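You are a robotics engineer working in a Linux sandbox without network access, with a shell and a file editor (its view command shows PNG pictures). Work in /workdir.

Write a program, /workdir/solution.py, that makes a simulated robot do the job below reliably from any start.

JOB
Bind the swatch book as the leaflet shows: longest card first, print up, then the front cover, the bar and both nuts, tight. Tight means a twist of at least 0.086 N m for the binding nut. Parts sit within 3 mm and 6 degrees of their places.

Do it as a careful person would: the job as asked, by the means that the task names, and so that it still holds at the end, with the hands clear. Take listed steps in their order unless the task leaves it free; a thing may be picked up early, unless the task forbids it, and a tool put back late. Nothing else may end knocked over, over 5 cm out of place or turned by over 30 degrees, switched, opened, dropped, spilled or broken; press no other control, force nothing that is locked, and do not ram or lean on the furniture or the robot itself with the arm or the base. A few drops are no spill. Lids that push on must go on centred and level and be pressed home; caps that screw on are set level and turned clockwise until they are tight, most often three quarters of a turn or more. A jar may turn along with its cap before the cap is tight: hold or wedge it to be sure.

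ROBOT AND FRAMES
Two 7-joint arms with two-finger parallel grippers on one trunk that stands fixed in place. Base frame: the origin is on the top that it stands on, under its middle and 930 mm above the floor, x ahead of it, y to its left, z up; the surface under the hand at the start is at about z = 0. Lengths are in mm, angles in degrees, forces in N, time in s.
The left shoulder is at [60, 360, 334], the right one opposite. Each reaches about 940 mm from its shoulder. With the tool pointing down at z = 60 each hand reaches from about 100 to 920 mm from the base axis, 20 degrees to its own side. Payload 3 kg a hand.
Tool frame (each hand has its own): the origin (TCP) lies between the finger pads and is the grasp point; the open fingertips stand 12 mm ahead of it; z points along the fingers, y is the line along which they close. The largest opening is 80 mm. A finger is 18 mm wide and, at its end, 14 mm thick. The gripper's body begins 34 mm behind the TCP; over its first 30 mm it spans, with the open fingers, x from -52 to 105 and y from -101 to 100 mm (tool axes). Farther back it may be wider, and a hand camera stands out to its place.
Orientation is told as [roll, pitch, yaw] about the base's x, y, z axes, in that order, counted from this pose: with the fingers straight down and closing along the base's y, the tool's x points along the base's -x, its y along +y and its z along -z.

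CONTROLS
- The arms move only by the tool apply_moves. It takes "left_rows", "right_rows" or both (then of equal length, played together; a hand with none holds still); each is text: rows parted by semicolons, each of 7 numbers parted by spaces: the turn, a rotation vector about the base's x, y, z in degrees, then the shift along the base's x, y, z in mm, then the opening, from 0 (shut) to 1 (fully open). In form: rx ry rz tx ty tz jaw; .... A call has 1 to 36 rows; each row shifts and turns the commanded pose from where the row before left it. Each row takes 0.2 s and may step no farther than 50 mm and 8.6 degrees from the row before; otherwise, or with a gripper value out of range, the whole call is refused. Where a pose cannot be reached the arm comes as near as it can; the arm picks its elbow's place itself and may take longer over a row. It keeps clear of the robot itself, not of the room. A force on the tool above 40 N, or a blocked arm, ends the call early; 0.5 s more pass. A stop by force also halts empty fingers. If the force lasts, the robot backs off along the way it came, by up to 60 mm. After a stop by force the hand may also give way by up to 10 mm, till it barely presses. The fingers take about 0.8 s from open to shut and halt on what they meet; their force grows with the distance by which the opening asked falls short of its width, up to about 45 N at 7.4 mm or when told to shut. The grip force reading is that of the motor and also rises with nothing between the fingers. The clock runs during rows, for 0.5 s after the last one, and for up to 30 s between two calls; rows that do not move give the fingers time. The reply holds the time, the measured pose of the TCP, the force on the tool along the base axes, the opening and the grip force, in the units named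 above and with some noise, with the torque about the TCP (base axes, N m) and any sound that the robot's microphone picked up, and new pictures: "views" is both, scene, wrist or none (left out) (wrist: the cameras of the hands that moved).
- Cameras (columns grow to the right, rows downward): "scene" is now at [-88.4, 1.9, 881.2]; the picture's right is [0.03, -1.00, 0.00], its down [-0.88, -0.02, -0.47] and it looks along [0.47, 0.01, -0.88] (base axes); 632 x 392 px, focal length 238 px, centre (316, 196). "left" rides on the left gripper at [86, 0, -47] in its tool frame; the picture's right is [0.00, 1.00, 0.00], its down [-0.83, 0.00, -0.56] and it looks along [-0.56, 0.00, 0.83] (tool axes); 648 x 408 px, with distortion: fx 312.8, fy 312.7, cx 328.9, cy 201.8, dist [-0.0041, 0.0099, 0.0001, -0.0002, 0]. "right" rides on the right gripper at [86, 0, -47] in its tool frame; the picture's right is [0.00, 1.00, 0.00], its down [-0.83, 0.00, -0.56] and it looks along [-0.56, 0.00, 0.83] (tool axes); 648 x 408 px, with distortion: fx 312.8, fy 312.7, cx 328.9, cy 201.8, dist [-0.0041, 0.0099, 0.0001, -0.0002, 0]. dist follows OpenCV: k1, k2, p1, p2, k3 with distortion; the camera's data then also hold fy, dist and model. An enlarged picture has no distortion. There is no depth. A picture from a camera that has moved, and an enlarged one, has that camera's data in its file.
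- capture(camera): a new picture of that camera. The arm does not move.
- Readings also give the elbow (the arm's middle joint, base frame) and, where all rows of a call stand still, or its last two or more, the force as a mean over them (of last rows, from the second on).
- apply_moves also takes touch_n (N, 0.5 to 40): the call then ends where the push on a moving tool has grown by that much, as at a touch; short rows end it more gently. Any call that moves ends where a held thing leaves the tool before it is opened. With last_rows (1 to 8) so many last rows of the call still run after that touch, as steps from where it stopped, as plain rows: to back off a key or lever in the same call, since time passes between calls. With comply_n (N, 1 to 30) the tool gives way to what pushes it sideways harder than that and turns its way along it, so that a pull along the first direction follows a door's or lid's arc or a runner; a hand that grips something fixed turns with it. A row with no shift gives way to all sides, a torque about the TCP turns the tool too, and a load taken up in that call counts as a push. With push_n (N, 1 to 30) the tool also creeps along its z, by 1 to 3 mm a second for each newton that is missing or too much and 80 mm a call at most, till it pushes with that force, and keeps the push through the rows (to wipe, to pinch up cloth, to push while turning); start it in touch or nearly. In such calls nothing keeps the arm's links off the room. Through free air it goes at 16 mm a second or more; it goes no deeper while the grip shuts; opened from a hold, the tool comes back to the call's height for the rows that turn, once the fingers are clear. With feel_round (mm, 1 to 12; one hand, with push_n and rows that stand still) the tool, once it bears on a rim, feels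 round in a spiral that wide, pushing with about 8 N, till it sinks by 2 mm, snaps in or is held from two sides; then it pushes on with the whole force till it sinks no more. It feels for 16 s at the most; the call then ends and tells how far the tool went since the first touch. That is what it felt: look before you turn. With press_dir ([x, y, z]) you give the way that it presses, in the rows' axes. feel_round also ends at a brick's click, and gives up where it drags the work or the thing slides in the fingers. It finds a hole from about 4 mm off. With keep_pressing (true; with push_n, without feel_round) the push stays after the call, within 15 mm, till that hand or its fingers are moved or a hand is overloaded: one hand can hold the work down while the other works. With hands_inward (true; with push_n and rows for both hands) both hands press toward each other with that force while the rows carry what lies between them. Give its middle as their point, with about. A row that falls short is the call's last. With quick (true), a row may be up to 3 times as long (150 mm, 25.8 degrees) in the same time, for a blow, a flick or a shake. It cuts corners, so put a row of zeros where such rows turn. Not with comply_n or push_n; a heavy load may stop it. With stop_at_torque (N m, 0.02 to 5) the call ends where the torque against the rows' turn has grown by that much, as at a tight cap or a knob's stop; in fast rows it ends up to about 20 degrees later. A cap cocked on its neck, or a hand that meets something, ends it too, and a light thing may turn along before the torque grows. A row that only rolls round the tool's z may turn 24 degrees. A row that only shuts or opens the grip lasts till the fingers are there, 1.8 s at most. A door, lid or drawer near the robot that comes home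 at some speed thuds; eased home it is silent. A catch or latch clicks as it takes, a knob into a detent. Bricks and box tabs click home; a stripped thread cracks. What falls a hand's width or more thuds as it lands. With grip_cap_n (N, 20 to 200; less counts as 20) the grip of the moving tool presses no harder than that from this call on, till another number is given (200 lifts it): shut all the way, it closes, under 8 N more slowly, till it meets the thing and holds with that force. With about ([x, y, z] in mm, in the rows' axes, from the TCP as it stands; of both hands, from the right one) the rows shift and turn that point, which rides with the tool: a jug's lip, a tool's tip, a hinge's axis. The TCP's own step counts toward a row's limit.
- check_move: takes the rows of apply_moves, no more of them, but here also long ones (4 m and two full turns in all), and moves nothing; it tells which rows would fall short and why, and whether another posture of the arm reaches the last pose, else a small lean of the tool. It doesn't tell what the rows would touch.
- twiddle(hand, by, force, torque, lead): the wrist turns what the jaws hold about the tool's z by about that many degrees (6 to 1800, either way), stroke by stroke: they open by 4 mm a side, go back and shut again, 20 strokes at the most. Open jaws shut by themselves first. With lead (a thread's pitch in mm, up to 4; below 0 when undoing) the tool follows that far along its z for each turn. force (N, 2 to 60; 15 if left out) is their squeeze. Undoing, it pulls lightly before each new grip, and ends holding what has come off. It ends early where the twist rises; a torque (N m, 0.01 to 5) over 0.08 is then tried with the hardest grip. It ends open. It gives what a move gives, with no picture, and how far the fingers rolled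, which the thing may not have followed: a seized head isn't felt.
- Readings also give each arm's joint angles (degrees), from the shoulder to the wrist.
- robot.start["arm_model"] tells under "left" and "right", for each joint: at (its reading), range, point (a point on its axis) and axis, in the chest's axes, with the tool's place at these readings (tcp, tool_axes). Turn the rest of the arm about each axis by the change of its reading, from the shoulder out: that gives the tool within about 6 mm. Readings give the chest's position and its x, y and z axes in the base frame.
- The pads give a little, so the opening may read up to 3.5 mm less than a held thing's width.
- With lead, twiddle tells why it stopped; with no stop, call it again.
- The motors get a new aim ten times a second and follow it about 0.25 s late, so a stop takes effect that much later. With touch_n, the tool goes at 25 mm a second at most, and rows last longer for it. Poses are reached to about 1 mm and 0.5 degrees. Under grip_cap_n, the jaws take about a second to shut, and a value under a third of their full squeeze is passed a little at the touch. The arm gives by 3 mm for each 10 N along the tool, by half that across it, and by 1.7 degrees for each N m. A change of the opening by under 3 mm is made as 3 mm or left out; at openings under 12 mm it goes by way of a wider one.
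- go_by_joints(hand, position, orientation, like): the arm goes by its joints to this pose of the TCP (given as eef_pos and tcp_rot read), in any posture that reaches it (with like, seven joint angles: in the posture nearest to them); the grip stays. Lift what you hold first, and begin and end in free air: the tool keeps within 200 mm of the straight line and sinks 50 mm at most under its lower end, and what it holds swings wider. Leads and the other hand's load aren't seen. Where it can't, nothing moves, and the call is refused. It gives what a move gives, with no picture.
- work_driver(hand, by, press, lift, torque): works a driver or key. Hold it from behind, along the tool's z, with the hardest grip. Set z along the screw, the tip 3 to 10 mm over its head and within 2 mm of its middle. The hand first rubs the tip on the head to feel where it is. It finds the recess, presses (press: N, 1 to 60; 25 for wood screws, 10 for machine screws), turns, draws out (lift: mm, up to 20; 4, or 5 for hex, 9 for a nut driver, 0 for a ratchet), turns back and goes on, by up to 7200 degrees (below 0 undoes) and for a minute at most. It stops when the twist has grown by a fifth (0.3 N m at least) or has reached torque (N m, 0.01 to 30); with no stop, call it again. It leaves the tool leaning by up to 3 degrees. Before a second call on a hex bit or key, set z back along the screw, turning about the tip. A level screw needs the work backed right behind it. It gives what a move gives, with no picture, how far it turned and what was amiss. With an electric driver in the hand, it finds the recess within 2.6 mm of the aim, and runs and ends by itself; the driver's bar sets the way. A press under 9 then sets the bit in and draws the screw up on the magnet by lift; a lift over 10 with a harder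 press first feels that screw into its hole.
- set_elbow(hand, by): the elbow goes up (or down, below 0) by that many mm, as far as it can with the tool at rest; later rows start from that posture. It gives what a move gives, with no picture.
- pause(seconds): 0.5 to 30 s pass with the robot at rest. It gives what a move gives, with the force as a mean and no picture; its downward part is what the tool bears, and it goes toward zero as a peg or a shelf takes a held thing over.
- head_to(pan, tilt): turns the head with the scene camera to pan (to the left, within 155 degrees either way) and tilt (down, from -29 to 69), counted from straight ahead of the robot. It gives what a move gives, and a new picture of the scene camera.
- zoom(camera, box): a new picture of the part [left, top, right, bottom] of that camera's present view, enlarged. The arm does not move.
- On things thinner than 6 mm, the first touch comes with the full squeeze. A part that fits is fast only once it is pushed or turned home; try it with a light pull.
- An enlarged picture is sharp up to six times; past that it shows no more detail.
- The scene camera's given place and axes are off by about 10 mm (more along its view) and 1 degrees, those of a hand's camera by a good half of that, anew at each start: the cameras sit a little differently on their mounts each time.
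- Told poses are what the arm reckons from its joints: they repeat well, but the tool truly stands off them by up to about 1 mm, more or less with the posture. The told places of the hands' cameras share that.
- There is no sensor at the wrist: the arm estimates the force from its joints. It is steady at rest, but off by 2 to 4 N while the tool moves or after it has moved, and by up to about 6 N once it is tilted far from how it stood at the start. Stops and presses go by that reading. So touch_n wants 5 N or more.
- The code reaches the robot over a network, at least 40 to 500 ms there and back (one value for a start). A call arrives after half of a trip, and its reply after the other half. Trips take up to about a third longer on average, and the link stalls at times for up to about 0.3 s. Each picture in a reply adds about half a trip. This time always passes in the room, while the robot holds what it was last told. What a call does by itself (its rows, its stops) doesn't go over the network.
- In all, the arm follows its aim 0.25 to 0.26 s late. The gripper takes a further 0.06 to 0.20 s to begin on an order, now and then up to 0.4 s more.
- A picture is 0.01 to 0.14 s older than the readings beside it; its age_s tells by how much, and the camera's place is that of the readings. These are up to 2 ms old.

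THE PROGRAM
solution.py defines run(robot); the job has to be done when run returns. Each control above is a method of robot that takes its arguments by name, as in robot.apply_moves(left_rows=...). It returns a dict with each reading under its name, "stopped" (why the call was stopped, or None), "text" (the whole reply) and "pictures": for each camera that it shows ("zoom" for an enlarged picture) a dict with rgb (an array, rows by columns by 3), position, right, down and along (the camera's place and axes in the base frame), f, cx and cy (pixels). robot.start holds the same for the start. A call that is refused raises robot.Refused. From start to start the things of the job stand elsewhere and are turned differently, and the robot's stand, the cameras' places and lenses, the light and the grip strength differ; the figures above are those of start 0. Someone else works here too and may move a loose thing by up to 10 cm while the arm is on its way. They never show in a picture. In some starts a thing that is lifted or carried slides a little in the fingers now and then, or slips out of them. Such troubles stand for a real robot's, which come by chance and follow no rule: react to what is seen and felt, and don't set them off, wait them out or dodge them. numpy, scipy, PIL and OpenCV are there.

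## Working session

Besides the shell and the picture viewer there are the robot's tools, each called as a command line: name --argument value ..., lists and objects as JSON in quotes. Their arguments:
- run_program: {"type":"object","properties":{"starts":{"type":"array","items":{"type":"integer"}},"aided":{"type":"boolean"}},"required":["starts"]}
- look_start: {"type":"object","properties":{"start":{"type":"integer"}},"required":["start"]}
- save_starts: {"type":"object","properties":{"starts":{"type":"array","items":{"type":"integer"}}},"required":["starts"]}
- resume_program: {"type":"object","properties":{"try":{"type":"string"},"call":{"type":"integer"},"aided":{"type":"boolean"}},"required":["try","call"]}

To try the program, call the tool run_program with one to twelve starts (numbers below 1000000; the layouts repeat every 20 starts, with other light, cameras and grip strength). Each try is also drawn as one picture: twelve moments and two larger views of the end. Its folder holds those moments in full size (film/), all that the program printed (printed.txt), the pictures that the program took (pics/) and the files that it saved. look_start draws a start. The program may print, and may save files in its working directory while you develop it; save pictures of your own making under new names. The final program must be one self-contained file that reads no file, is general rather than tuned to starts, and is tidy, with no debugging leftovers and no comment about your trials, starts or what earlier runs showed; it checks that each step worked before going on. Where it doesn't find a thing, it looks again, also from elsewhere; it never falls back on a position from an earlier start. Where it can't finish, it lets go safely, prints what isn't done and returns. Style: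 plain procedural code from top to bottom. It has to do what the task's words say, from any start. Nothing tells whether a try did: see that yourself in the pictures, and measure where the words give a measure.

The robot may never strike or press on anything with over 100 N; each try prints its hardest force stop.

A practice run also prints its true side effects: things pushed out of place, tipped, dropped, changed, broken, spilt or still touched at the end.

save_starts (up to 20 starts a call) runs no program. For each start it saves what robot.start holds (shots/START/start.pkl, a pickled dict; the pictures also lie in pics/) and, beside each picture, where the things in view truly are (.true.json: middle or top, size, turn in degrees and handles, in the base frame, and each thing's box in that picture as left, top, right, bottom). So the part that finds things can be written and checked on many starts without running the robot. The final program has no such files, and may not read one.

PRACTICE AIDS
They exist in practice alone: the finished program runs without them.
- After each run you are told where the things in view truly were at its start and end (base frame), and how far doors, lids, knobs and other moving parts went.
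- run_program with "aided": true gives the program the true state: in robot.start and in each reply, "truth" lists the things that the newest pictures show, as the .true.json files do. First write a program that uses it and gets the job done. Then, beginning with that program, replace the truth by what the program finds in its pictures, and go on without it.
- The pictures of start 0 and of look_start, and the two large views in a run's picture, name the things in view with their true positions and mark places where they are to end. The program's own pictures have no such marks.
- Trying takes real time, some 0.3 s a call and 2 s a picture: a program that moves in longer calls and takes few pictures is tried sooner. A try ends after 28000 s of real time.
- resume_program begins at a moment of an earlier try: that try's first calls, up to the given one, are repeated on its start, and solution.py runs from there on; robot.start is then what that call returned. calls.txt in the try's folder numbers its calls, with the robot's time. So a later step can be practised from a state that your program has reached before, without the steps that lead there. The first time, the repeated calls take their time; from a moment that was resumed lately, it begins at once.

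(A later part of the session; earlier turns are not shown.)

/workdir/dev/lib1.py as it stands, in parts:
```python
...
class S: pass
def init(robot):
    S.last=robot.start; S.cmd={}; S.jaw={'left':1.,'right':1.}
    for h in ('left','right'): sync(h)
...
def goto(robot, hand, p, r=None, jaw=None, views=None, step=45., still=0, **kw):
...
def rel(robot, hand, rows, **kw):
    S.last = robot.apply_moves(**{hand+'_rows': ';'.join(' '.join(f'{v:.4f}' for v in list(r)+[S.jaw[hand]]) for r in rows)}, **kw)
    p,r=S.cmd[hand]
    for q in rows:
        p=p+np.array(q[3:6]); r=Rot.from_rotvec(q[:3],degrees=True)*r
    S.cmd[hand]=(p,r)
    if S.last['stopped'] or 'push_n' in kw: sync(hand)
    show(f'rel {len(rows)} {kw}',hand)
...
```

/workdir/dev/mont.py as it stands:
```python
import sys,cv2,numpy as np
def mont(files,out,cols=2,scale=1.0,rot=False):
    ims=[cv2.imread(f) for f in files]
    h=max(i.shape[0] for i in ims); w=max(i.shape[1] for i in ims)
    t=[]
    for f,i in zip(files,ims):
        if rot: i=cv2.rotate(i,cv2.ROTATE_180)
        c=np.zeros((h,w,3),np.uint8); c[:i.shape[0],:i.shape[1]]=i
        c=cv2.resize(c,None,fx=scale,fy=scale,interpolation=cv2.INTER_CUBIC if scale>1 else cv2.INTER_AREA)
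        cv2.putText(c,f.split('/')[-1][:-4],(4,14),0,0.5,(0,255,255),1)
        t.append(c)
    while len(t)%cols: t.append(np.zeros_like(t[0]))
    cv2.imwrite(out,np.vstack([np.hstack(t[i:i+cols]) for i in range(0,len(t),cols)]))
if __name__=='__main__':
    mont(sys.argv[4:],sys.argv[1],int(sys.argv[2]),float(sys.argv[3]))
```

```bash
cd /workdir; python3 dev/mont.py /tmp/m.png 3 1 $(ls runs/007_start0/pics/*right.png | sed -n '2,13p'); ls runs/007_start0/pics/*right.png | wc -l;  ls runs/007_start0/pics/*.png runs/008_start0/pics/*.png | xargs -n1 basename | tr '\n' ' '; cat runs/007_start0/pics/005_right.json 2>/dev/null | head -c 600; python3 - <<'E'
import json,glob
for s in range(20):
    T={}
    nuts=[]
    for f in glob.glob(f'shots/{s}/pics/*.true.json'):
        for t in json.load(open(f))['things']:
            if t['name']=='binding nut':
                if t['centre'] not in nuts: nuts.append(t['centre'])
            else: T[t['name']]=t
    lf=[t for n,t in T.items() if 'leaf' in n or 'instr' in n or 'manual' in n]
    print(s,T.get('back cover',{}).get('centre'),nuts,T.get('binding bar',{}).get('centre'),T.get('binding bar',{}).get('yaw'),[ {k:v for k,v in l.items() if k!='box'} for l in lf])
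print(T.keys())
E
```

```text
34
000_left.png 000_right.png 000_scene.png 003_right.png 010_right.png 015_right.png 016_right.png 023_right.png 028_right.png 029_right.png 036_right.png 040_right.png 041_right.png 048_right.png 052_right.png 053_right.png 060_right.png 064_right.png 065_right.png 072_right.png 076_right.png 079_right.png 080_right.png 086_right.png 090_right.png 094_right.png 100_right.png 104_right.png 105_right.png 107_right.png 111_right.png 112_right.png 114_right.png 116_right.png 118_right.png 122_right.png 113_right.png 114_right.png 116_right.png 118_right.png 125_right.png 126_right.png 131_right.png 135_right.png 139_right.png 142_right.png 146_right.png 0 [325.0, 5.0, 34.0] [[505.0, 33.0, 17.0], [488.0, -5.0, 17.0]] [450.0, 5.0, 15.0] 0.0 []
1 [325.0, -45.0, 34.0] [[505.0, -17.0, 17.0], [505.0, -73.0, 17.0]] [450.0, -45.0, 15.0] 0.0 [{'name': 'swatch book leaflet', 'centre': [679.0, -33.0, 133.0], 'size': [420.0, 193.0, 265.0], 'yaw': -90.0, 'tilt': 0, 'foot_top_z': [0.0, 265.0]}]
2 [325.0, 5.0, 34.0] [] [450.0, 5.0, 15.0] 0.0 []
3 [325.0, 5.0, 34.0] [] [450.0, 5.0, 15.0] 0.0 [{'name': 'swatch book leaflet', 'centre': [663.0, -27.0, 133.0], 'size': [420.0, 193.0, 265.0], 'yaw': -91.0, 'tilt': 0, 'foot_top_z': [0.0, 265.0]}]
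4 [325.0, 55.0, 34.0] [[523.0, 75.0, 17.0], [505.0, 27.0, 17.0]] [450.0, 55.0, 15.0] 0.0 []
5 [325.0, -45.0, 34.0] [[505.0, -1.0, 17.0], [505.0, -73.0, 17.0]] [450.0, -45.0, 15.0] 0.0 [{'name': 'swatch book leaflet', 'centre': [669.0, -45.0, 133.0], 'size': [420.0, 193.0, 265.0], 'yaw': -92.0, 'tilt': 0, 'foot_top_z': [0.0, 265.0]}]
6 [325.0, 5.0, 34.0] [[505.0, 33.0, 17.0], [486.0, -33.0, 17.0]] [450.0, 5.0, 15.0] 0.0 []
7 [325.0, 5.0, 34.0] [[505.0, 33.0, 17.0], [514.0, -14.0, 17.0]] [458.0, 24.0, 15.0] 159.0 [{'name': 'swatch book leaflet', 'centre': [686.0, -22.0, 133.0], 'size': [420.0, 193.0, 265.0], 'yaw': -91.0, 'tilt': 0, 'foot_top_z': [0.0, 265.0]}]
8 [325.0, 5.0, 34.0] [[505.0, 33.0, 17.0], [493.0, -42.0, 17.0]] [450.0, 5.0, 15.0] 0.0 [{'name': 'swatch book leaflet', 'centre': [670.0, 0.0, 133.0], 'size': [420.0, 193.0, 265.0], 'yaw': -90.0, 'tilt': 0, 'foot_top_z': [0.0, 265.0]}]
9 [275.0, 55.0, 34.0] [[455.0, 83.0, 17.0], [471.0, 15.0, 17.0]] [400.0, 55.0, 15.0] 0.0 [{'name': 'swatch book leaflet', 'centre': [617.0, 56.0, 133.0], 'size': [420.0, 193.0, 265.0], 'yaw': -93.0, 'tilt': 0, 'foot_top_z': [0.0, 265.0]}]
10 [325.0, 5.0, 34.0] [[505.0, 33.0, 17.0], [505.0, -23.0, 17.0]] [450.0, 5.0, 15.0] 0.0 [{'name': 'swatch book leaflet', 'centre': [680.0, 17.0, 133.0], 'size': [420.0, 193.0, 265.0], 'yaw': -88.0, 'tilt': 0, 'foot_top_z': [0.0, 265.0]}]
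11 [325.0, -95.0, 34.0] [[495.0, -80.0, 17.0], [491.0, -125.0, 17.0]] [450.0, -95.0, 15.0] 0.0 [{'name': 'swatch book leaflet', 'centre': [676.0, -87.0, 133.0], 'size': [420.0, 193.0, 265.0], 'yaw': -91.0, 'tilt': 0, 'foot_top_z': [0.0, 265.0]}]
12 [325.0, -95.0, 34.0] [[505.0, -67.0, 17.0], [505.0, -123.0, 17.0]] [450.0, -95.0, 15.0] 0.0 [{'name': 'swatch book leaflet', 'centre': [680.0, -124.0, 133.0], 'size': [420.0, 193.0, 265.0], 'yaw': -93.0, 'tilt': 0, 'foot_top_z': [0.0, 265.0]}]
13 [325.0, 5.0, 34.0] [[505.0, 33.0, 17.0], [494.0, -35.0, 17.0]] [450.0, 5.0, 15.0] 0.0 []
14 [325.0, 5.0, 34.0] [[514.0, 41.0, 17.0], [508.0, -3.0, 17.0]] [450.0, 5.0, 15.0] 0.0 []
15 [325.0, -95.0, 34.0] [[490.0, -60.0, 17.0], [505.0, -123.0, 17.0]] [447.0, -107.0, 15.0] 175.0 [{'name': 'swatch book leaflet', 'centre': [675.0, -95.0, 133.0], 'size': [420.0, 193.0, 265.0], 'yaw': -91.0, 'tilt': 0, 'foot_top_z': [0.0, 265.0]}]
16 [325.0, -45.0, 34.0] [[524.0, -20.0, 17.0], [505.0, -73.0, 17.0]] [450.0, -45.0, 15.0] 0.0 []
17 [325.0, -45.0, 34.0] [[497.0, -35.0, 17.0], [505.0, -73.0, 17.0]] [450.0, -45.0, 15.0] 0.0 []
18 [325.0, 105.0, 34.0] [[505.0, 133.0, 17.0], [492.0, 94.0, 17.0]] [450.0, 105.0, 15.0] 0.0 [{'name': 'swatch book leaflet', 'centre': [688.0, 96.0, 133.0], 'size': [420.0, 193.0, 265.0], 'yaw': -90.0, 'tilt': 0, 'foot_top_z': [0.0, 265.0]}]
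19 [325.0, 5.0, 34.0] [[510.0, 47.0, 17.0], [505.0, -23.0, 17.0]] [450.0, 5.0, 15.0] 0.0 []
dict_keys(['back cover', 'red sample card', 'blue sample card', 'green sample card', 'white sample card', 'purple sample card', 'orange sample card', 'yellow sample card', 'front cover', 'binding bar', 'sponge', 'outsize tag pack', 'rubber stamp', 'job card'])
```

View /tmp/m.png

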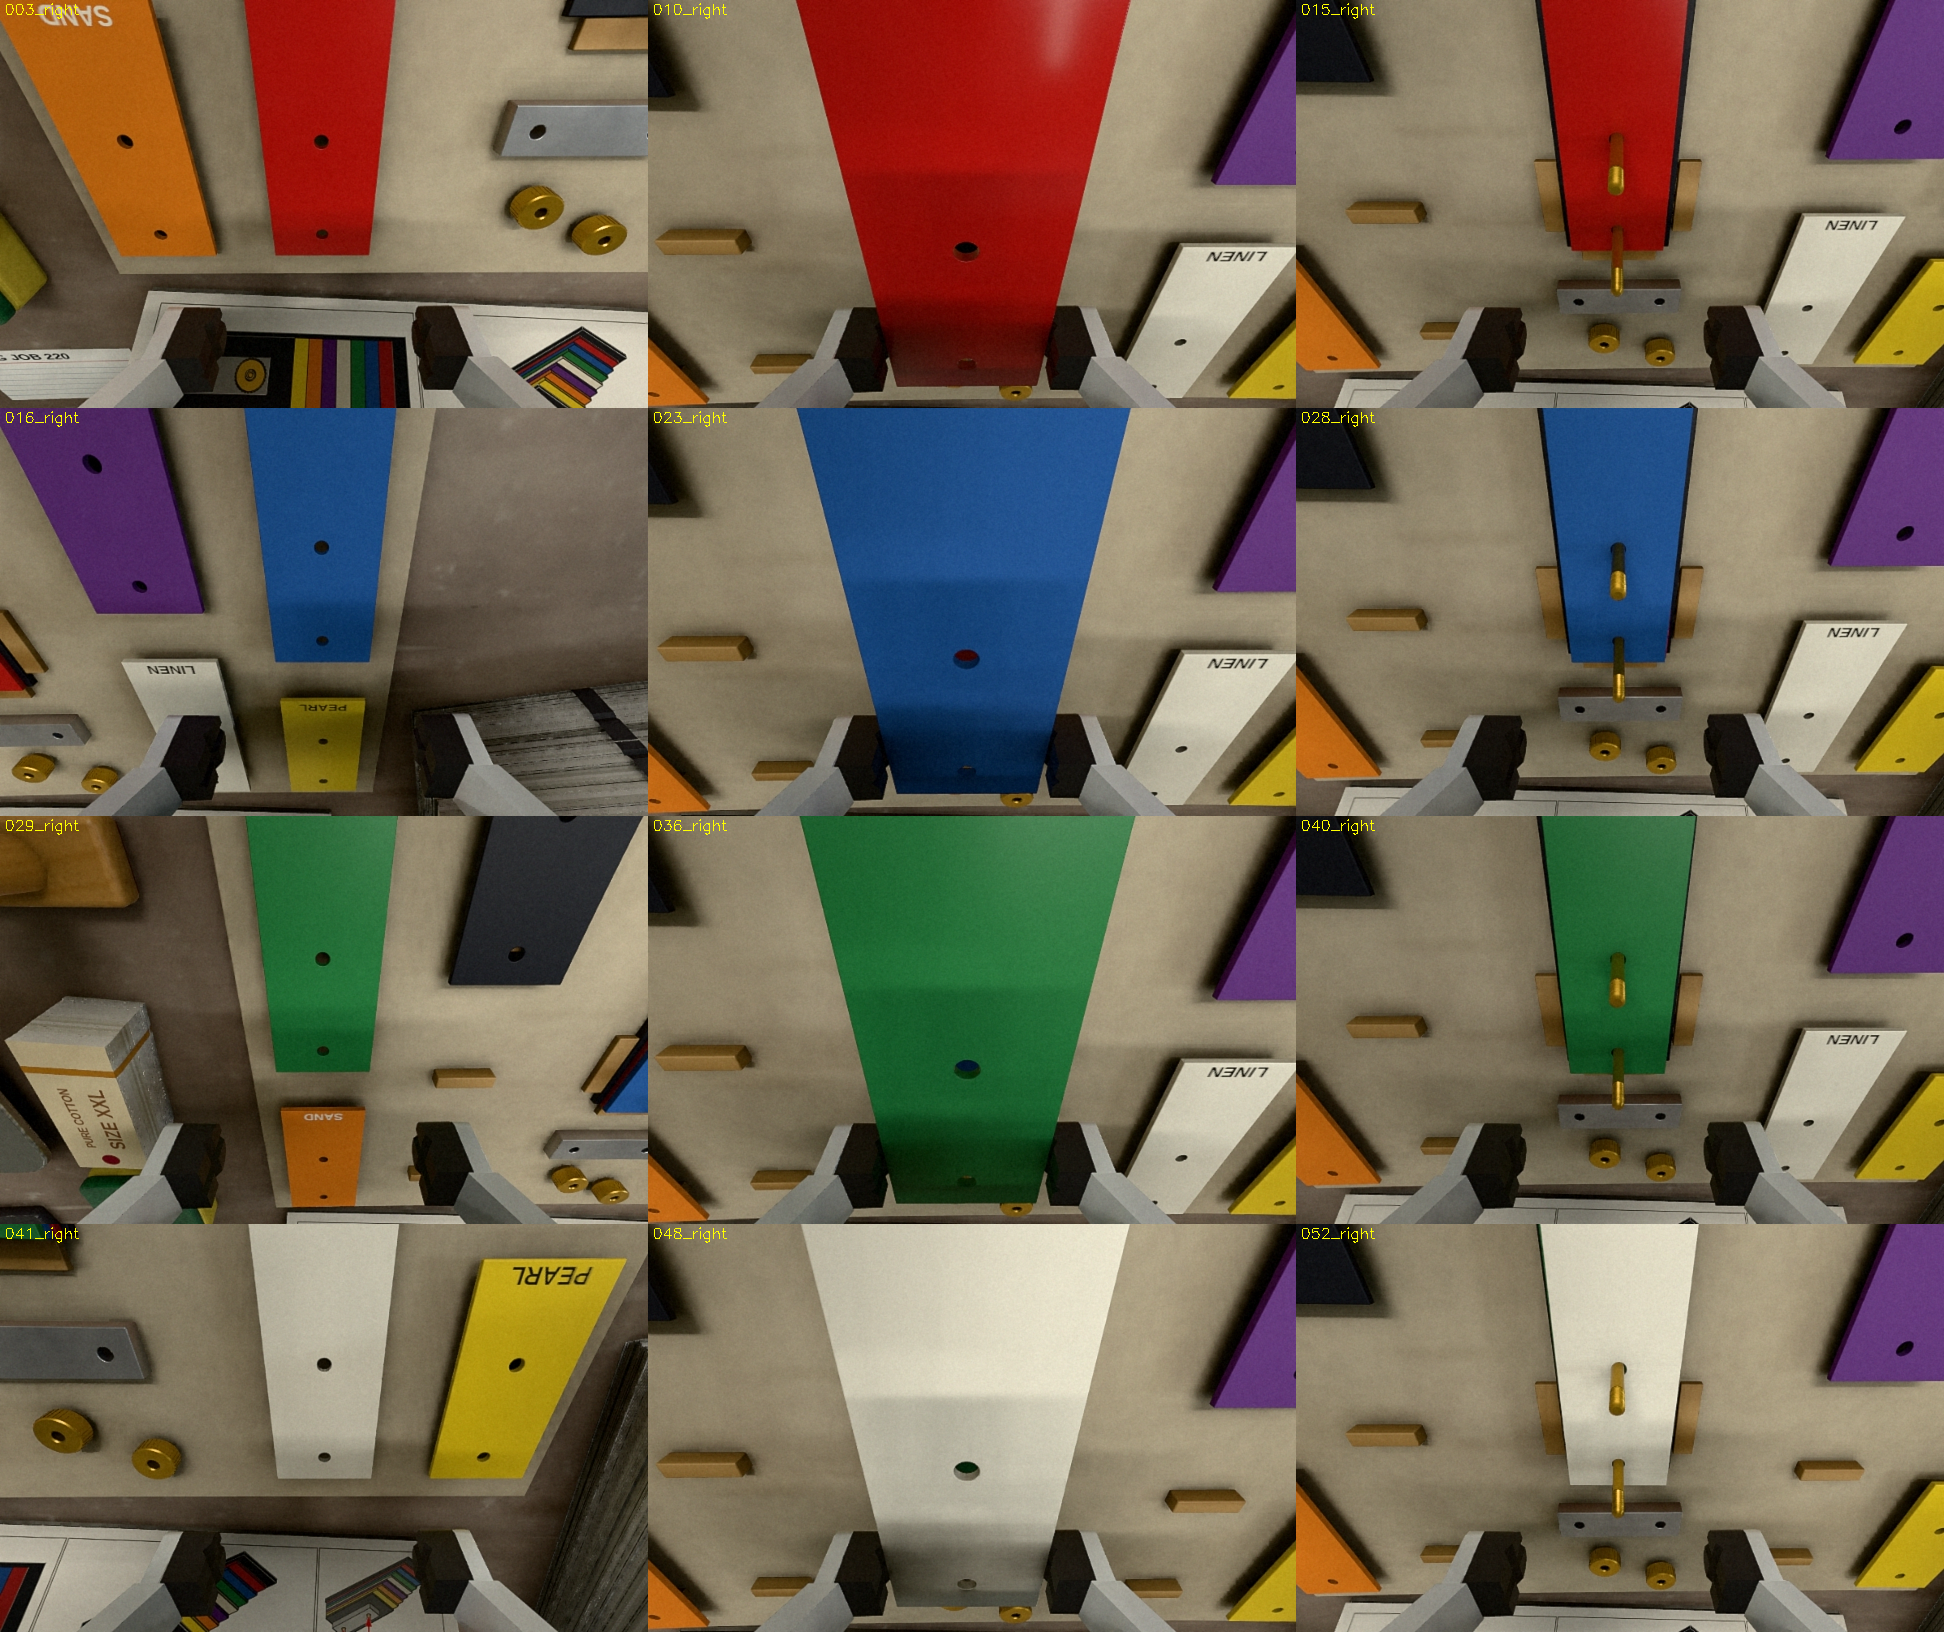

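```bash
cd /workdir; cat > dev/vis.py <<'E'
import cv2
import numpy as np
from scipy.optimize import least_squares
from scipy.spatial.transform import Rotation

HOLE_X = 25.0
HEAD = 38.0
DOWN = np.diag([-1.0, 1.0, -1.0, 1.0])

def pose(shift=(0, 0, 0), turn=(0, 0, 0)):
    T = np.eye(4)
    T[:3, :3] = Rotation.from_rotvec(turn, degrees=True).as_matrix()
    T[:3, 3] = shift
    return T
def carry(T, P):
    return np.asarray(P, float) @ T[:3, :3].T + T[:3, 3]
def turn_of(T):
    return Rotation.from_matrix(T[:3, :3]).as_rotvec(degrees=True)
def yaw_of(T):
    return np.degrees(np.arctan2(T[1, 0], T[0, 0]))
inv = np.linalg.inv
def tool_pose(pos, rot):
    T = np.eye(4); T[:3,:3]=Rotation.from_euler('xyz', rot, degrees=True).as_matrix(); T[:3,3]=pos
    return T@DOWN
def make_view(pic, pos, rot, width):
    told=np.eye(4)
    told[:3,:3]=Rotation.from_matrix(np.column_stack([pic['right'],pic['down'],pic['along']])).as_matrix()
    told[:3,3]=pic['position']
    v=dict(told=told,camera=told.copy(),tool=tool_pose(pos,rot),f=np.array([pic['f'],pic.get('fy',pic['f'])]),c=np.array([pic['cx'],pic['cy']]),
           dist=np.array(pic.get('dist',np.zeros(5)),float),rgb=pic['rgb'],img=np.log(cv2.GaussianBlur(pic['rgb'].astype(np.float32),(0,0),0.6)+25))
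    clear=np.ones(pic['rgb'].shape[:2],np.uint8)
    for side in (-1,1):
        C=np.array([(x,side*(width/2+y),z) for x in (-13,13) for y,z in ((-2,15),(20,15),(-2,-14),(20,-40),(60,-40))])
        px=project(v,carry(v['tool'],C),told)
        cv2.fillConvexPoly(clear,cv2.convexHull(np.round(px).astype(np.int32)),0)
    clear[:2]=clear[-2:]=0; clear[:,:2]=clear[:,-2:]=0
    v['clear']=clear
    return v
def project(view,P,camera=None):
    Q=carry(inv(view['camera'] if camera is None else camera),P)
    xy=Q[...,:2]/np.maximum(Q[...,2:],5)
    r2=np.minimum((xy**2).sum(-1,keepdims=True),3)
    k=view['dist']
    return xy*(1+k[0]*r2+k[1]*r2**2)*view['f']+view['c']
def sample(img,px,mode=cv2.INTER_LINEAR):
    px=px.astype(np.float32)
    return cv2.remap(img,px[...,0],px[...,1],mode)
def rim(x,r,z,sign,n=24):
    a=np.linspace(0,2*np.pi,n,endpoint=False)
    u=np.column_stack([np.cos(a),np.sin(a),0*a])
    return np.hstack([u*r+[x,0,z],sign*u])
def plate(name,tail,head,width,thick,holes=True):
    xs=np.arange(tail+2,head-1,3.0); ys=np.arange(2-width/2,width/2-1,2.0)
    E=[[x,s*width/2,0,0,s,0] for x in xs for s in(-1,1)]+[[x,y,0,s,0,0] for y in ys for x,s in((tail,-1),(head,1))]
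    E=np.array(E,float)
    if holes: E=np.vstack([E,rim(HOLE_X,3,0,-1),rim(-HOLE_X,3,0,-1)])
    return dict(name=name,tail=tail,head=head,width=width,thick=thick,edges=E)
def measure(view,part,T,reach):
    """occluding edges"""
    eye=carry(inv(T),view['camera'][:3,3])
    P,N=part['edges'][:,:3],part['edges'][:,3:]
    ray=P-eye; ray/=np.linalg.norm(ray,axis=1,keepdims=True)
    keep=(ray*N).sum(1)>0.02
    P,N=P[keep],N[keep]
    at=project(view,carry(T,P))
    along=project(view,carry(T,P+0.1*np.cross([0,0,1],N)))-at
    out=project(view,carry(T,P+0.1*N))-at
    n=np.column_stack([along[:,1],-along[:,0]]); n/=np.linalg.norm(n,axis=1,keepdims=True)+1e-9
    n*=np.sign((n*out).sum(1))[:,None]
    u=np.arange(-reach-3,reach+3.01,0.5)
    line=at[:,None]+u[None,:,None]*n[:,None]
    prof=sample(view['img'],line)
    ok=sample(view['clear'],line,cv2.INTER_NEAREST).all(1)
    own=np.median(prof[:,:3],axis=1)
    g=np.linalg.norm(prof[:,2:]-prof[:,:-2],axis=2)  # at u[1:-1]
    g=g[:,4:-4]; uu=u[5:-5]
    before=prof[:,1:-9]
    like=np.exp(-(np.linalg.norm(before-own[:,None],axis=2)/0.25)**2)
    s=g*like
    i=np.clip(s.argmax(1),1,len(uu)-2); k=np.arange(len(P))
    for _ in range(2):
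        i=np.clip(i+(g[k,i+1]>g[k,i]).astype(int)-(g[k,i-1]>g[k,i]),1,len(uu)-2)
    a,b,c=g[k,i-1],g[k,i],g[k,i+1]
    off=uu[i]+0.5*np.clip(0.5*(a-c)/np.minimum(a-2*b+c,-1e-6),-1,1)
    good=ok&(b>0.05)&(b>=a)&(b>=c)
    return dict(P=P[good],px=(at+off[:,None]*n)[good],n=n[good],seen=ok.sum(),N=N[good])
def misfit(view,m,T,camera=None):
    return ((project(view,carry(T,m['P']),camera)-m['px'])*m['n']).sum(1)
def soft(r,s=0.5):
    return np.sign(r)*np.sqrt(2*np.log1p((r/s)**2))
def fit(view,part,T0,sigma,reaches=(12,6,3,2)):
    x=np.zeros(6); sigma=np.array(sigma,float)
    for reach in reaches:
        m=measure(view,part,T0@pose(x[:3],x[3:]),reach)
        if len(m['P'])<8: return T0,0,m
        x=least_squares(lambda x:np.r_[soft(misfit(view,m,T0@pose(x[:3],x[3:])),reach/4),x/sigma],x,x_scale=sigma,max_nfev=15).x
    T=T0@pose(x[:3],x[3:])
    return T,(abs(misfit(view,m,T))<1).sum()/max(m['seen'],1),m
E
cat > dev/t_cal.py <<'E'
import sys,pickle,time; sys.path.insert(0,'dev')
from vis import *
np.set_printoptions(precision=2,suppress=True,linewidth=200)
def parts_from(truths):
    P={}
    for t in truths:
        n=t['name']
        if n in P: continue
        if 'sample card' in n or n in('front cover','back cover'):
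            L=t['size'][1]; p=plate(n,HEAD-L,HEAD,t['size'][0],3,n!='back cover')
            p['pose']=pose((t['centre'][0],t['centre'][1],15 if n=='back cover' else 22),(0,0,t['yaw']+90))@pose((L/2-HEAD,0,0)); P[n]=p
        elif n=='binding bar':
            p=plate(n,-36,36,22,8); p['pose']=pose((t['centre'][0],t['centre'][1],19),(0,0,t['yaw']+90)); P[n]=p
    return P
def load(s):
    d=pickle.load(open(f'runs/011_start{s}/log.pkl','rb'))
    views=[dict(make_view(e['pic'],e['pos'],e['rot'],e['width']),tag=e['tag']) for e in d['log']]
    return views,parts_from(sum([e['truth'] for e in d['log']],[]))
def draw(view,ms,k=2):
    im=cv2.resize(view['rgb'][...,::-1],None,fx=k,fy=k,interpolation=cv2.INTER_CUBIC)
    im[cv2.resize(view['clear'],None,fx=k,fy=k)==0]//=2
    for m,T in ms:
        r=misfit(view,m,T)
        for p,e in zip(m['px'],r):
            cv2.circle(im,tuple(np.round((p+.5)*k-.5).astype(int)),1,(0,255,0) if abs(e)<.5 else (0,255,255) if abs(e)<1 else (0,0,255),-1)
    return im
def bundle(views,parts,M,x0,zs=3.):
    names=list(parts)
    def unpack(x):
        return pose(x[:3],x[3:6]),{n:pose((0,0,x[6]))@parts[n]['pose']@pose((x[7+3*i],x[8+3*i],0),(0,0,x[9+3*i])) for i,n in enumerate(names)}
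    def res(x,s):
        mount,Ts=unpack(x)
        return np.concatenate([soft(misfit(v,m,Ts[n],v['told']@mount),s) for v,n,m in M]+[x[:3]/6,x[3:6]/1,x[6:7]/zs,x[7:]/5])
    x=x0
    for s in (3,0.5): x=least_squares(res,x,args=(s,),max_nfev=12).x
    return x,unpack(x)
if __name__=='__main__':
  for s in map(int,sys.argv[1:]):
    views,parts=load(s)
    for hyp in ('camera','tcp'):
        if hyp=='tcp':
            ref=np.mean([inv(v['tool'])@v['told'] for v in views],axis=0); ref[:3,3]=[86,0,-47]; ref[:3,:3]=Rotation.from_matrix(ref[:3,:3]).as_matrix()
            for v in views: v['told']=v['tool']@ref; v['camera']=v['told']@mount
        else:
            M=[]
            for v in views:
                for n,p in parts.items():
                    T,q,m=fit(v,p,p['pose'],[5,5,3,1,1,2],(20,10,5,2))
                    if q>0.7 and len(m['P'])>20: M.append((v,n,m))
            x,(mount,Ts)=bundle(views,parts,M,np.zeros(7+3*len(parts)))
            for v in views: v['camera']=v['told']@mount
            M=[(v,n,measure(v,p,Ts[n],3)) for v in views for n,p in parts.items()]
            M=[a for a in M if len(a[2]['P'])>5]
        x,(mount,Ts)=bundle(views,parts,M,x)
        for v in views: v['camera']=v['told']@mount
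        print(s,hyp,'mount',x[:6],'z',x[6].round(2),'med abs',np.array([np.median(abs(np.concatenate([misfit(v,m,Ts[n]) for w,n,m in M if w is v]))) for v in views]))
        print('    dx',x[7::3],'\n    dy',x[8::3],'\n    dth',x[9::3])
        if hyp=='camera':
            ims=[draw(v,[(m,Ts[n]) for w,n,m in M if w is v],1) for v in views]
            cv2.imwrite(f'/tmp/cal{s}.png',np.vstack([np.hstack((ims+[ims[0]*0])[i:i+3]) for i in (0,3,6)]))
            pickle.dump((mount,Ts),open(f'/tmp/cal{s}.pkl','wb'))
    print(list(parts))
E
time python3 dev/t_cal.py 0 9
```

```text
0 camera mount [ 1.93  1.56 -1.12  0.27  0.8   0.11] z -0.49 med abs [0.34 0.38 0.35 0.47 0.45 0.35 0.32 0.33]
    dx [-1.35 -1.25 -1.59 -0.26 -1.5  -1.62 -1.34 -1.83 -0.93  1.49] 
    dy [1.28 1.87 0.97 0.7  1.58 1.09 1.44 1.34 1.62 1.38] 
    dth [ 0.1   0.13  0.47 -0.74  0.26 -0.01 -0.31  0.27  0.08 -0.02]
0 tcp mount [ 1.78  1.53 -0.68  0.25  0.89 -0.05] z -1.11 med abs [0.29 0.44 0.3  0.48 0.54 0.37 0.27 0.4 ]
    dx [-0.48 -0.09 -1.15  0.64 -0.87 -1.3   0.3  -1.26  0.43  1.06] 
    dy [ 0.7   1.51  0.68 -0.07  1.38  0.55  1.33  0.93  0.58  0.56] 
    dth [ 0.29  0.3   0.03 -0.52  0.36  0.3   0.08  0.18  0.23  0.06]
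['back cover', 'red sample card', 'blue sample card', 'green sample card', 'white sample card', 'purple sample card', 'orange sample card', 'yellow sample card', 'front cover', 'binding bar']
9 camera mount [ -0.04  -0.77 -14.33  -0.15   0.06   0.22] z -0.86 med abs [0.38 0.36 0.42 0.4  0.43 0.26 0.26 0.26]
    dx [ 1.56  1.49  1.54  1.49  1.99  1.12  1.64  1.83  1.17 -0.55] 
    dy [-0.51 -0.62 -0.74 -0.17 -0.15 -0.28 -1.12  0.06 -0.36 -1.44] 
    dth [-0.07 -0.12  0.13  0.17  0.04 -0.04 -0.07  0.34  0.09  0.13]
9 tcp mount [ -0.16  -0.3  -13.28  -0.09   0.1    0.16] z -0.72 med abs [0.41 0.36 0.34 0.35 0.45 0.38 0.33 0.33]
    dx [ 0.21  0.15 -0.11  0.29  0.46 -0.14  0.14  0.01  0.7   0.25] 
    dy [ 0.08  0.43  0.05  0.8   0.44  0.06  0.34  0.26  0.23 -0.23] 
    dth [ 0.06  0.04  0.1   0.17  0.15 -0.03  0.04  0.06  0.35  0.21]
['back cover', 'red sample card', 'blue sample card', 'green sample card', 'white sample card', 'purple sample card', 'orange sample card', 'yellow sample card', 'front cover', 'binding bar']
real	0m9.012s
user	0m15.602s
sys	0m0.116s
```

View /tmp/cal9.png

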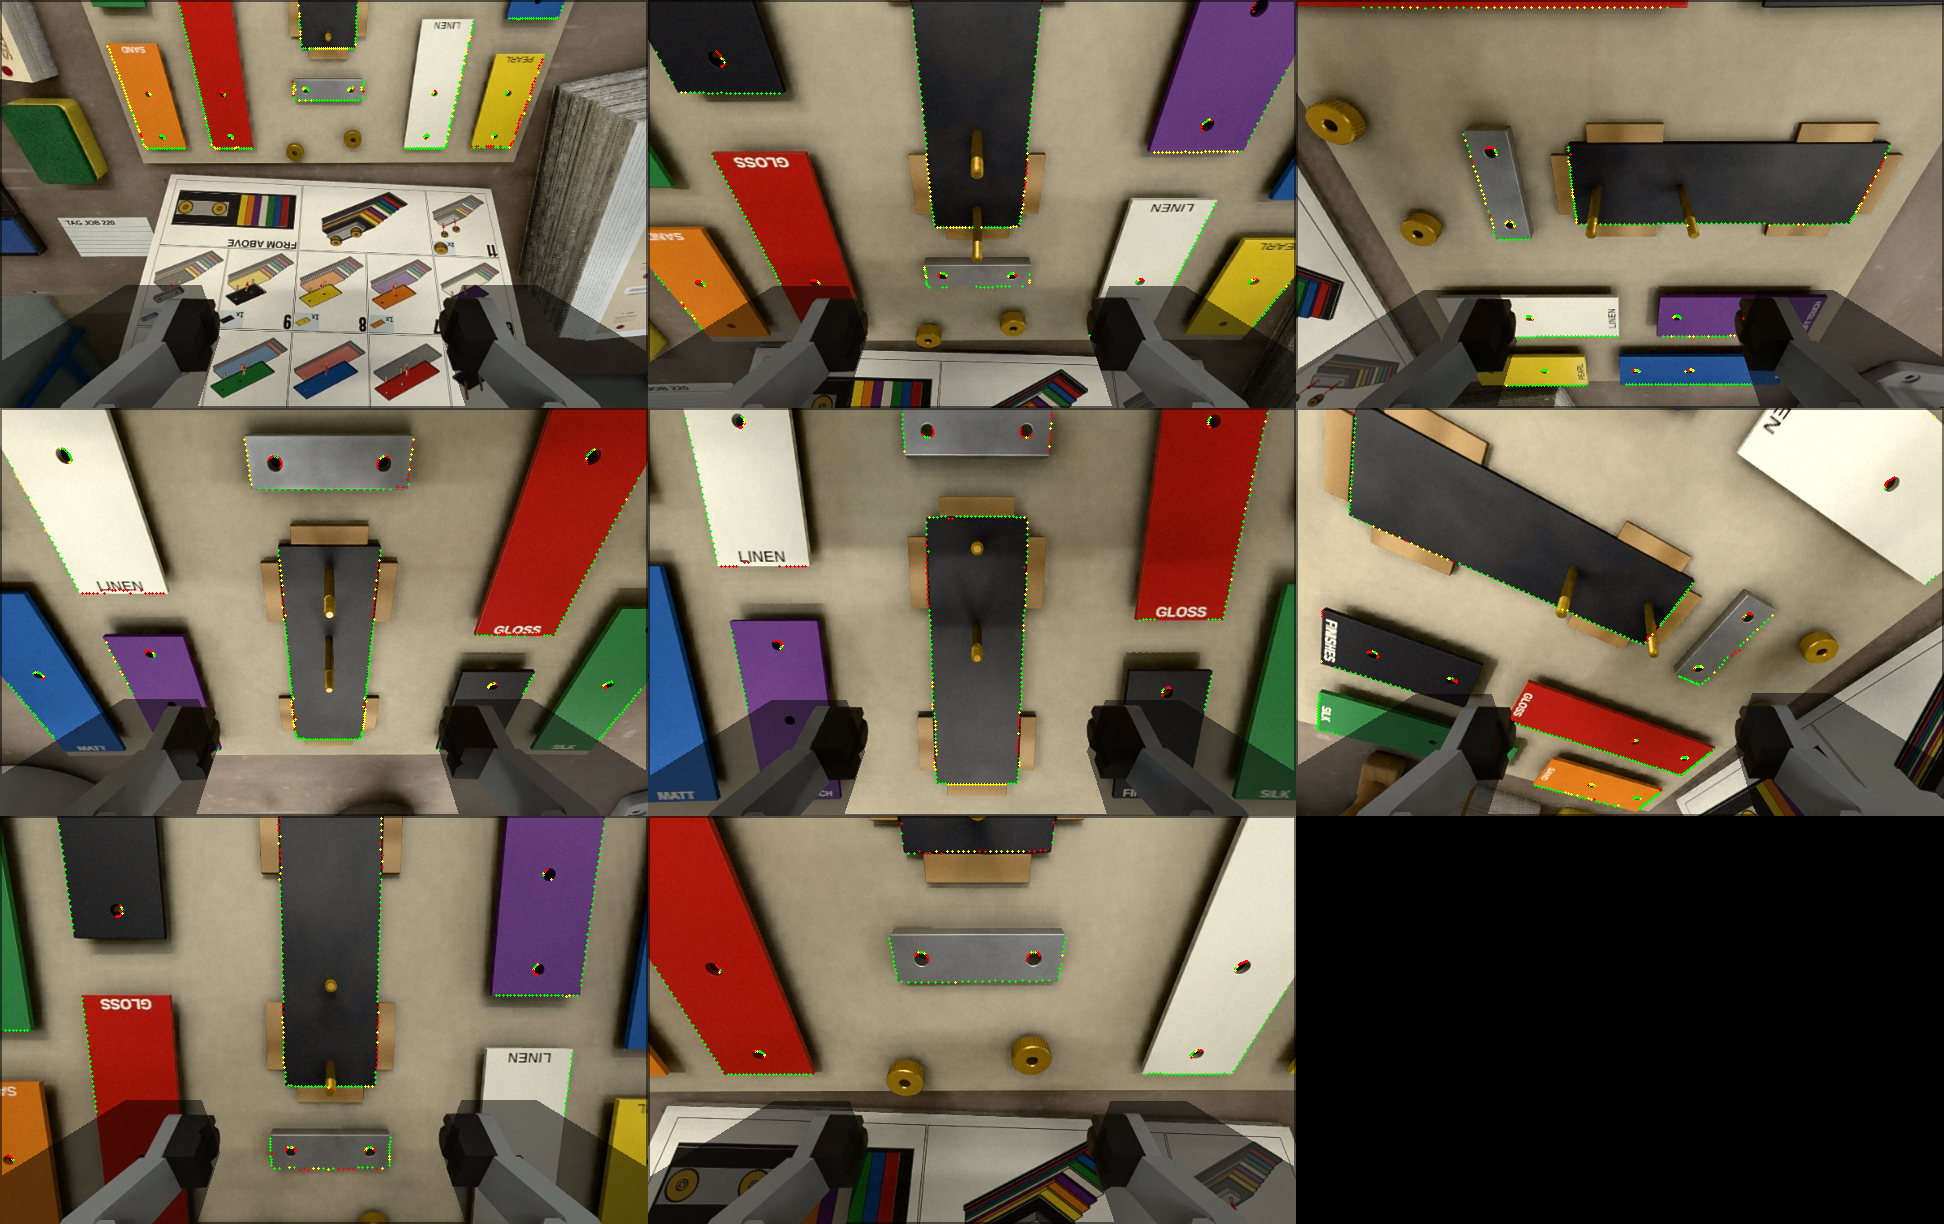

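```bash
cd /workdir; python3 - <<'E'
import re
s=open('dev/vis.py').read()
s=s.replace("img=np.log(cv2.GaussianBlur(pic['rgb'].astype(np.float32),(0,0),0.6)+25))","img=cv2.GaussianBlur((pic['rgb'].astype(np.float32)/255)**GAMMA[0],(0,0),0.6))")
s=s.replace("HOLE_X = 25.0","GAMMA=[1.0]\nHOLE_X = 25.0")
s=s.replace("/0.25)**2)","/0.15)**2)").replace("(b>0.05)","(b>0.02)")
open('dev/vis.py','w').write(s)
E
cat > dev/t_cal2.py <<'E'
import sys; sys.path.insert(0,'dev')
from t_cal import *
import vis
for gamma in (1.0,2.2):
 vis.GAMMA[0]=gamma
 for s in map(int,sys.argv[1:]):
  for hyp in ('camera','tcp'):
    views,parts=load(s)
    mount,Ts=pickle.load(open(f'/tmp/cal{s}.pkl','rb'))
    for v in views: v['camera']=v['told']@mount
    M=[(v,n,measure(v,p,Ts[n],3)) for v in views for n,p in parts.items()]
    M=[a for a in M if len(a[2]['P'])>5]
    if hyp=='tcp':
        ref=np.mean([inv(v['tool'])@v['told'] for v in views],axis=0); ref[:3,3]=[86,0,-47]; ref[:3,:3]=Rotation.from_matrix(ref[:3,:3]).as_matrix()
        for v in views: v['told']=v['tool']@ref
    names=list(parts)
    f0=views[0]['f'].copy(); c0=views[0]['c'].copy()
    def res(x,s,raw=False):
        e=x[-9:]
        mt=mount@pose(x[:3],x[3:6]); out=[]
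        for v,n,m in M:
            i=names.index(n)
            T=pose((0,0,x[6]))@Ts[n]@pose((x[7+3*i],x[8+3*i],0),(0,0,x[9+3*i]))
            hole=(abs(m['P'][:,1])<3.1)&(abs(abs(m['P'][:,0])-25)<3.1)
            P=m['P'].copy()
            if n!='binding bar': P[hole,0]+=e[0]
            P[hole]-=m['N'][hole]*e[1 if n!='binding bar' else 2]
            if n=='back cover': P+=m['N']*e[3]
            if n=='binding bar': P[~hole]+=m['N'][~hole]*e[8]
            v['f']=f0*(1+e[4]/100); v['c']=c0+e[5:7]
            out.append(misfit(v,dict(m,P=P),T,v['told']@mt)+e[7])
        if raw: return out
        return np.concatenate([soft(np.concatenate(out),s),x[:3]/16,x[3:6]/2,x[6:7]/3,x[7:]/5])
    x=np.zeros(7+3*len(parts)+9)
    for sc in (1,0.3): x=least_squares(res,x,args=(sc,),max_nfev=12).x
    r=res(x,1,True); mt=mount@pose(x[:3],x[3:6])
    print(gamma,s,hyp.ljust(6),mt[:3,3],turn_of(mt),'z %.2f'%(Ts['back cover'][2,3]+x[6]-15),'holeoff,r,rbar,cover,f%,cx,cy,bias,bar',x[-9:],np.array([np.median(abs(np.concatenate([q for q,a in zip(r,M) if a[0] is v]))) for v in views]))
E
export OMP_NUM_THREADS=1; python3 dev/t_cal.py 5 18 >/dev/null; time python3 dev/t_cal2.py 0 9 5 18
```

```text
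1.0 0 camera [ 1.74  1.21 -1.  ] [0.31 0.8  0.08] z -0.55 holeoff,r,rbar,cover,f%,cx,cy,bias,bar [ 0.67 -0.38  0.5   0.25 -0.06 -0.48 -0.66  0.02 -0.27] [0.15 0.29 0.26 0.39 0.4  0.2  0.34 0.36]
1.0 0 tcp    [ 1.65  1.25 -0.42] [ 0.29  0.86 -0.06] z -0.97 holeoff,r,rbar,cover,f%,cx,cy,bias,bar [ 0.65 -0.28  0.37  0.   -0.26 -0.51 -0.86  0.33 -0.24] [0.15 0.43 0.26 0.44 0.43 0.23 0.31 0.35]
1.0 9 camera [ -0.06  -0.86 -14.77] [-0.01  0.01  0.25] z -0.45 holeoff,r,rbar,cover,f%,cx,cy,bias,bar [ 0.42 -0.27  0.15  0.34  0.09 -0.4  -1.18 -0.28  0.01] [0.18 0.22 0.31 0.38 0.43 0.26 0.26 0.17]
1.0 9 tcp    [ -0.17  -0.27 -13.99] [-0.08  0.07  0.16] z -0.01 holeoff,r,rbar,cover,f%,cx,cy,bias,bar [ 0.83 -0.32  0.46  0.26  0.09 -0.23 -0.23 -0.29 -0.17] [0.2  0.25 0.28 0.3  0.35 0.29 0.35 0.3 ]
1.0 5 camera [ 0.03 -0.73 -3.97] [0.16 0.2  0.15] z -0.92 holeoff,r,rbar,cover,f%,cx,cy,bias,bar [ 0.83 -0.41  0.19  0.11  0.26  0.44 -0.06 -0.14 -0.16] [0.21 0.26 0.24 0.22 0.31 0.27 0.29 0.36]
1.0 5 tcp    [ 0.05 -1.4  -3.83] [0.23 0.2  0.13] z -0.91 holeoff,r,rbar,cover,f%,cx,cy,bias,bar [ 0.15 -0.52  0.62 -0.15  0.1   0.21 -2.29  0.47 -0.42] [0.17 0.29 0.3  0.33 0.46 0.33 0.36 0.46]
1.0 18 camera [ 6.13 -0.04 -8.55] [-0.79 -0.11  0.21] z -0.36 holeoff,r,rbar,cover,f%,cx,cy,bias,bar [ 0.54 -0.38  0.22  0.07  0.03 -0.11 -0.68  0.11 -0.28] [0.18 0.35 0.27 0.34 0.37 0.2  0.27 0.33]
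1.0 18 tcp    [ 5.61 -0.07 -7.59] [-0.76 -0.19  0.33] z -1.25 holeoff,r,rbar,cover,f%,cx,cy,bias,bar [ 0.64 -0.32  0.04  0.2  -0.13 -1.19 -0.58  0.06 -0.27] [0.21 0.32 0.26 0.36 0.4  0.22 0.37 0.27]
2.2 0 camera [ 1.73  1.12 -1.04] [0.28 0.8  0.08] z -0.69 holeoff,r,rbar,cover,f%,cx,cy,bias,bar [ 0.79 -0.14  0.55  0.34  0.05 -0.55 -0.5   0.02 -0.29] [0.18 0.29 0.24 0.36 0.4  0.17 0.32 0.3 ]
2.2 0 tcp    [ 1.53  1.16 -0.41] [ 0.24  0.9  -0.08] z -1.23 holeoff,r,rbar,cover,f%,cx,cy,bias,bar [ 0.69 -0.11  0.25  0.19 -0.1  -0.4  -0.47  0.23 -0.18] [0.18 0.39 0.23 0.39 0.42 0.2  0.32 0.28]
2.2 9 camera [  0.03  -0.98 -14.75] [-0.04 -0.    0.25] z -0.50 holeoff,r,rbar,cover,f%,cx,cy,bias,bar [ 0.47 -0.08  0.17  0.54  0.18 -0.43 -1.11 -0.21 -0.06] [0.17 0.25 0.25 0.41 0.4  0.21 0.28 0.13]
2.2 9 tcp    [ -0.09  -0.4  -14.09] [-0.08  0.05  0.17] z -0.03 holeoff,r,rbar,cover,f%,cx,cy,bias,bar [ 0.94 -0.07  0.66  0.32  0.18 -0.3  -0.41 -0.2  -0.25] [0.2  0.22 0.24 0.29 0.4  0.28 0.31 0.23]
2.2 5 camera [ 0.02 -0.67 -4.21] [0.18 0.19 0.15] z -0.76 holeoff,r,rbar,cover,f%,cx,cy,bias,bar [ 1.03 -0.14  0.49  0.27  0.27  0.35 -0.16 -0.11 -0.17] [0.2  0.32 0.31 0.29 0.33 0.29 0.33 0.3 ]
2.2 5 tcp    [-0.   -1.42 -4.25] [0.25 0.21 0.15] z -0.67 holeoff,r,rbar,cover,f%,cx,cy,bias,bar [ 0.74 -0.11  0.87  0.22  0.02  0.22 -2.44  0.29 -0.44] [0.2  0.27 0.35 0.28 0.42 0.29 0.29 0.3 ]
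2.2 18 camera [ 6.15 -0.06 -8.8 ] [-0.81 -0.13  0.22] z -0.37 holeoff,r,rbar,cover,f%,cx,cy,bias,bar [ 0.73 -0.12  0.39  0.29  0.21 -0.21 -0.58 -0.01 -0.24] [0.21 0.34 0.2  0.45 0.35 0.16 0.29 0.18]
2.2 18 tcp    [ 5.6  -0.13 -8.21] [-0.74 -0.21  0.32] z -1.04 holeoff,r,rbar,cover,f%,cx,cy,bias,bar [ 0.78 -0.08  0.31  0.42  0.12 -1.35 -1.04  0.08 -0.28] [0.2  0.31 0.26 0.36 0.4  0.24 0.34 0.2 ]
real	0m59.868s
user	0m59.560s
sys	0m0.099s
```

```bash
cd /workdir; sed -i 's/HEAD = 38.0/HEAD = 37.0/; s/GAMMA=\[1.0\]/GAMMA=[2.2]/; s/(b>0.02)/(b>0.005)/' dev/vis.py; export OMP_NUM_THREADS=1; python3 dev/t_cal.py 0 5 7 9 15 18 | grep -v "^\[" | grep -v dth
```

```text
0 camera mount [ 1.86  1.25 -1.    0.22  0.83  0.1 ] z -0.48 med abs [0.21 0.35 0.38 0.41 0.36 0.23 0.34 0.36]
    dx [-1.07 -1.16 -1.63 -1.07 -1.61 -1.79 -1.08 -2.05 -5.75  1.4 ] 
    dy [  1.28   1.68 -21.16   0.93   1.23   0.98   1.64   0.91   1.56   1.58] 
0 tcp mount [ 1.78  1.43 -0.92  0.2   0.89 -0.05] z -0.69 med abs [0.23 0.37 0.36 0.52 0.4  0.23 0.26 0.32]
    dx [-0.2  -0.12 -1.15 -0.18 -1.09 -1.32  0.48 -1.62 -4.39  1.02] 
    dy [  0.68   1.38 -22.02   0.21   1.07   0.45   1.51   0.63   0.56   0.67] 
5 camera mount [-0.05 -0.55 -3.61  0.16  0.17  0.14] z -0.68 med abs [0.27 0.25 0.28 0.3  0.3  0.3  0.29 0.54]
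    dx [ 1.9   1.19  1.54  1.23  1.19  1.73  1.05  1.28 -3.06  0.36] 
    dy [ 0.45  0.44 -0.33  0.81 -0.1   0.01  0.28 -0.57  0.97 -1.34] 
5 tcp mount [-0.06 -0.64 -3.91  0.05  0.2   0.13] z -0.45 med abs [0.21 0.25 0.31 0.33 0.55 0.33 0.27 0.46]
    dx [ 1.24  0.8   0.8   0.94  0.86  0.95  0.23  0.81 -3.75 -0.48] 
    dy [-0.3  -0.22  0.09  0.06 -0.66 -0.66  0.05 -0.61  0.49 -0.74] 
7 camera mount [ 2.59 -1.43 -3.49  0.3  -0.29 -0.43] z -0.6 med abs [0.19 0.25 0.36 0.3  0.4  0.32 0.27 0.28]
    dx [-0.86 -1.26 -0.95 -1.73 -1.   -1.04 -1.77 -1.05 -5.73  0.6 ] 
    dy [-0.1  -0.07  0.29  0.11 -0.41 -0.21  0.37 -0.33  0.46 -1.03] 
7 tcp mount [ 2.64 -0.92 -3.56  0.3  -0.3  -0.41] z -0.34 med abs [0.18 0.19 0.29 0.33 0.47 0.41 0.29 0.39]
    dx [ 0.43 -0.16  0.42 -0.74  0.16  0.35 -0.53  0.11 -4.4   0.04] 
    dy [ 0.08 -0.05  0.13  0.45 -0.38 -0.15 -0.09 -0.25  0.7   0.1 ] 
9 camera mount [  0.07  -0.83 -14.34  -0.17   0.04   0.24] z -0.44 med abs [0.24 0.26 0.37 0.4  0.4  0.25 0.26 0.28]
    dx [ 1.67  1.31  1.19  1.38  1.45  1.14  1.15  1.33  1.22 -0.53] 
    dy [-0.45 -0.53 -0.85  0.23 -0.72 -0.58 -0.72 -0.97 -0.13 -1.25] 
9 tcp mount [ -0.07  -0.38 -13.61  -0.14   0.08   0.16] z 0.02 med abs [0.23 0.18 0.2  0.39 0.37 0.26 0.33 0.33]
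    dx [ 0.39 -0.06 -0.5   0.18 -0.04 -0.06 -0.13 -0.43  0.45  0.27] 
    dy [ 0.11  0.52 -0.14  1.1  -0.13 -0.26  0.75 -0.46  0.47  0.13] 
15 camera mount [ 1.51 -3.41  0.3   0.02  0.13 -0.32] z -1.34 med abs [0.22 0.3  0.3  0.36 0.48 0.34 0.29 0.35]
    dx [-0.13 -0.16 -0.29 -0.77 -0.18 -0.66 -0.23 -0.44 -4.56 -0.87] 
    dy [ 0.87  0.82  0.8   0.81  0.69  0.53  0.96  0.49  1.1  -0.5 ] 
15 tcp mount [ 1.65 -2.5  -0.92  0.01  0.06 -0.22] z 0.19 med abs [0.2  0.26 0.33 0.37 0.4  0.28 0.23 0.32]
    dx [ 0.28 -0.07  0.53 -0.57  0.3   0.19 -0.38  0.25 -4.31  0.11] 
    dy [-0.08 -0.18 -0.12  0.39 -0.68 -0.26 -0.13 -0.79  0.34 -0.1 ] 
18 camera mount [ 6.    0.22 -8.46 -0.86 -0.07  0.21] z -0.1 med abs [0.21 0.34 0.23 0.4  0.37 0.18 0.32 0.25]
    dx [ 0.17 -0.09 -0.79  0.   -0.57 -0.48 -0.01 -1.07 -4.4   0.55] 
    dy [0.77 1.41 0.67 1.12 0.42 0.2  1.84 0.24 1.12 0.5 ] 
18 tcp mount [ 5.88  0.32 -8.18 -0.86 -0.1   0.34] z -0.39 med abs [0.32 0.26 0.28 0.38 0.58 0.24 0.37 0.46]
    dx [ 0.35 -0.13  0.06 -0.3   0.03  0.25 -0.01 -0.07 -4.37 -0.48] 
    dy [-0.25  0.17 -0.49 -0.06 -0.64 -0.72  0.19 -0.74  0.51  0.17] 
```

```bash
cd /workdir; cat dev/lib1.py > solution.py; cat >> solution.py <<'E'
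def show(tag,h='right'):
    if S.last['stopped']: print(tag,S.last['stopped'])
def run(robot):
    init(robot); H='right'
    x,y,_=[t for t in robot.start['truth'] if t['name']=='back cover'][0]['centre']
    log=[]
    def keep(tag):
        L=S.last
        log.append(dict(tag=tag,pic=L['pictures'][H],pos=L[H+'_eef_pos'],rot=L[H+'_tcp_rot'],joints=L[H+'_joint angles'],truth=L['truth'],width=L[H+'_grip_width']))
    def roll(a,tag=None):
        n=int(np.ceil(abs(a)/24)); rel(robot,H,[[0,0,a/n,0,0,0]]*n+[[0]*6],**({'views':'wrist'} if tag else {}))
        if tag: keep(tag)
    def look(tag,p,r): goto(robot,H,p,r,views='wrist',still=1); keep(tag)
    goto(robot,'left',[400,560,360])
    look('first',[320,0,360],(0,15,0))
    look('s1',[x-5,y-35,360],(0,15,0))
    look('s2',[x-5,y+35,360],(0,15,0))
    look('s3',[x+55,y,360],(0,15,0))
    look('y0',[x+55,y,110],(0,0,0))
    roll(90,'y90'); roll(90)
    look('y180lean',[x+10,y,100],(0,20,180))
    goto(robot,H,[x+55,y,110],(0,0,180)); roll(-180)
    look('white',[x+163,y+112,90],(0,0,0))
    look('nuts',[x+160,y,90],(0,0,0))
    look('red',[x+163,y-112,90],(0,0,0))
    look('cover',[x-27,y-112,90],(0,0,0))
    pickle.dump(dict(log=log,start=robot.start),open('log.pkl','wb'))
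E
```

```text
(no output)
```

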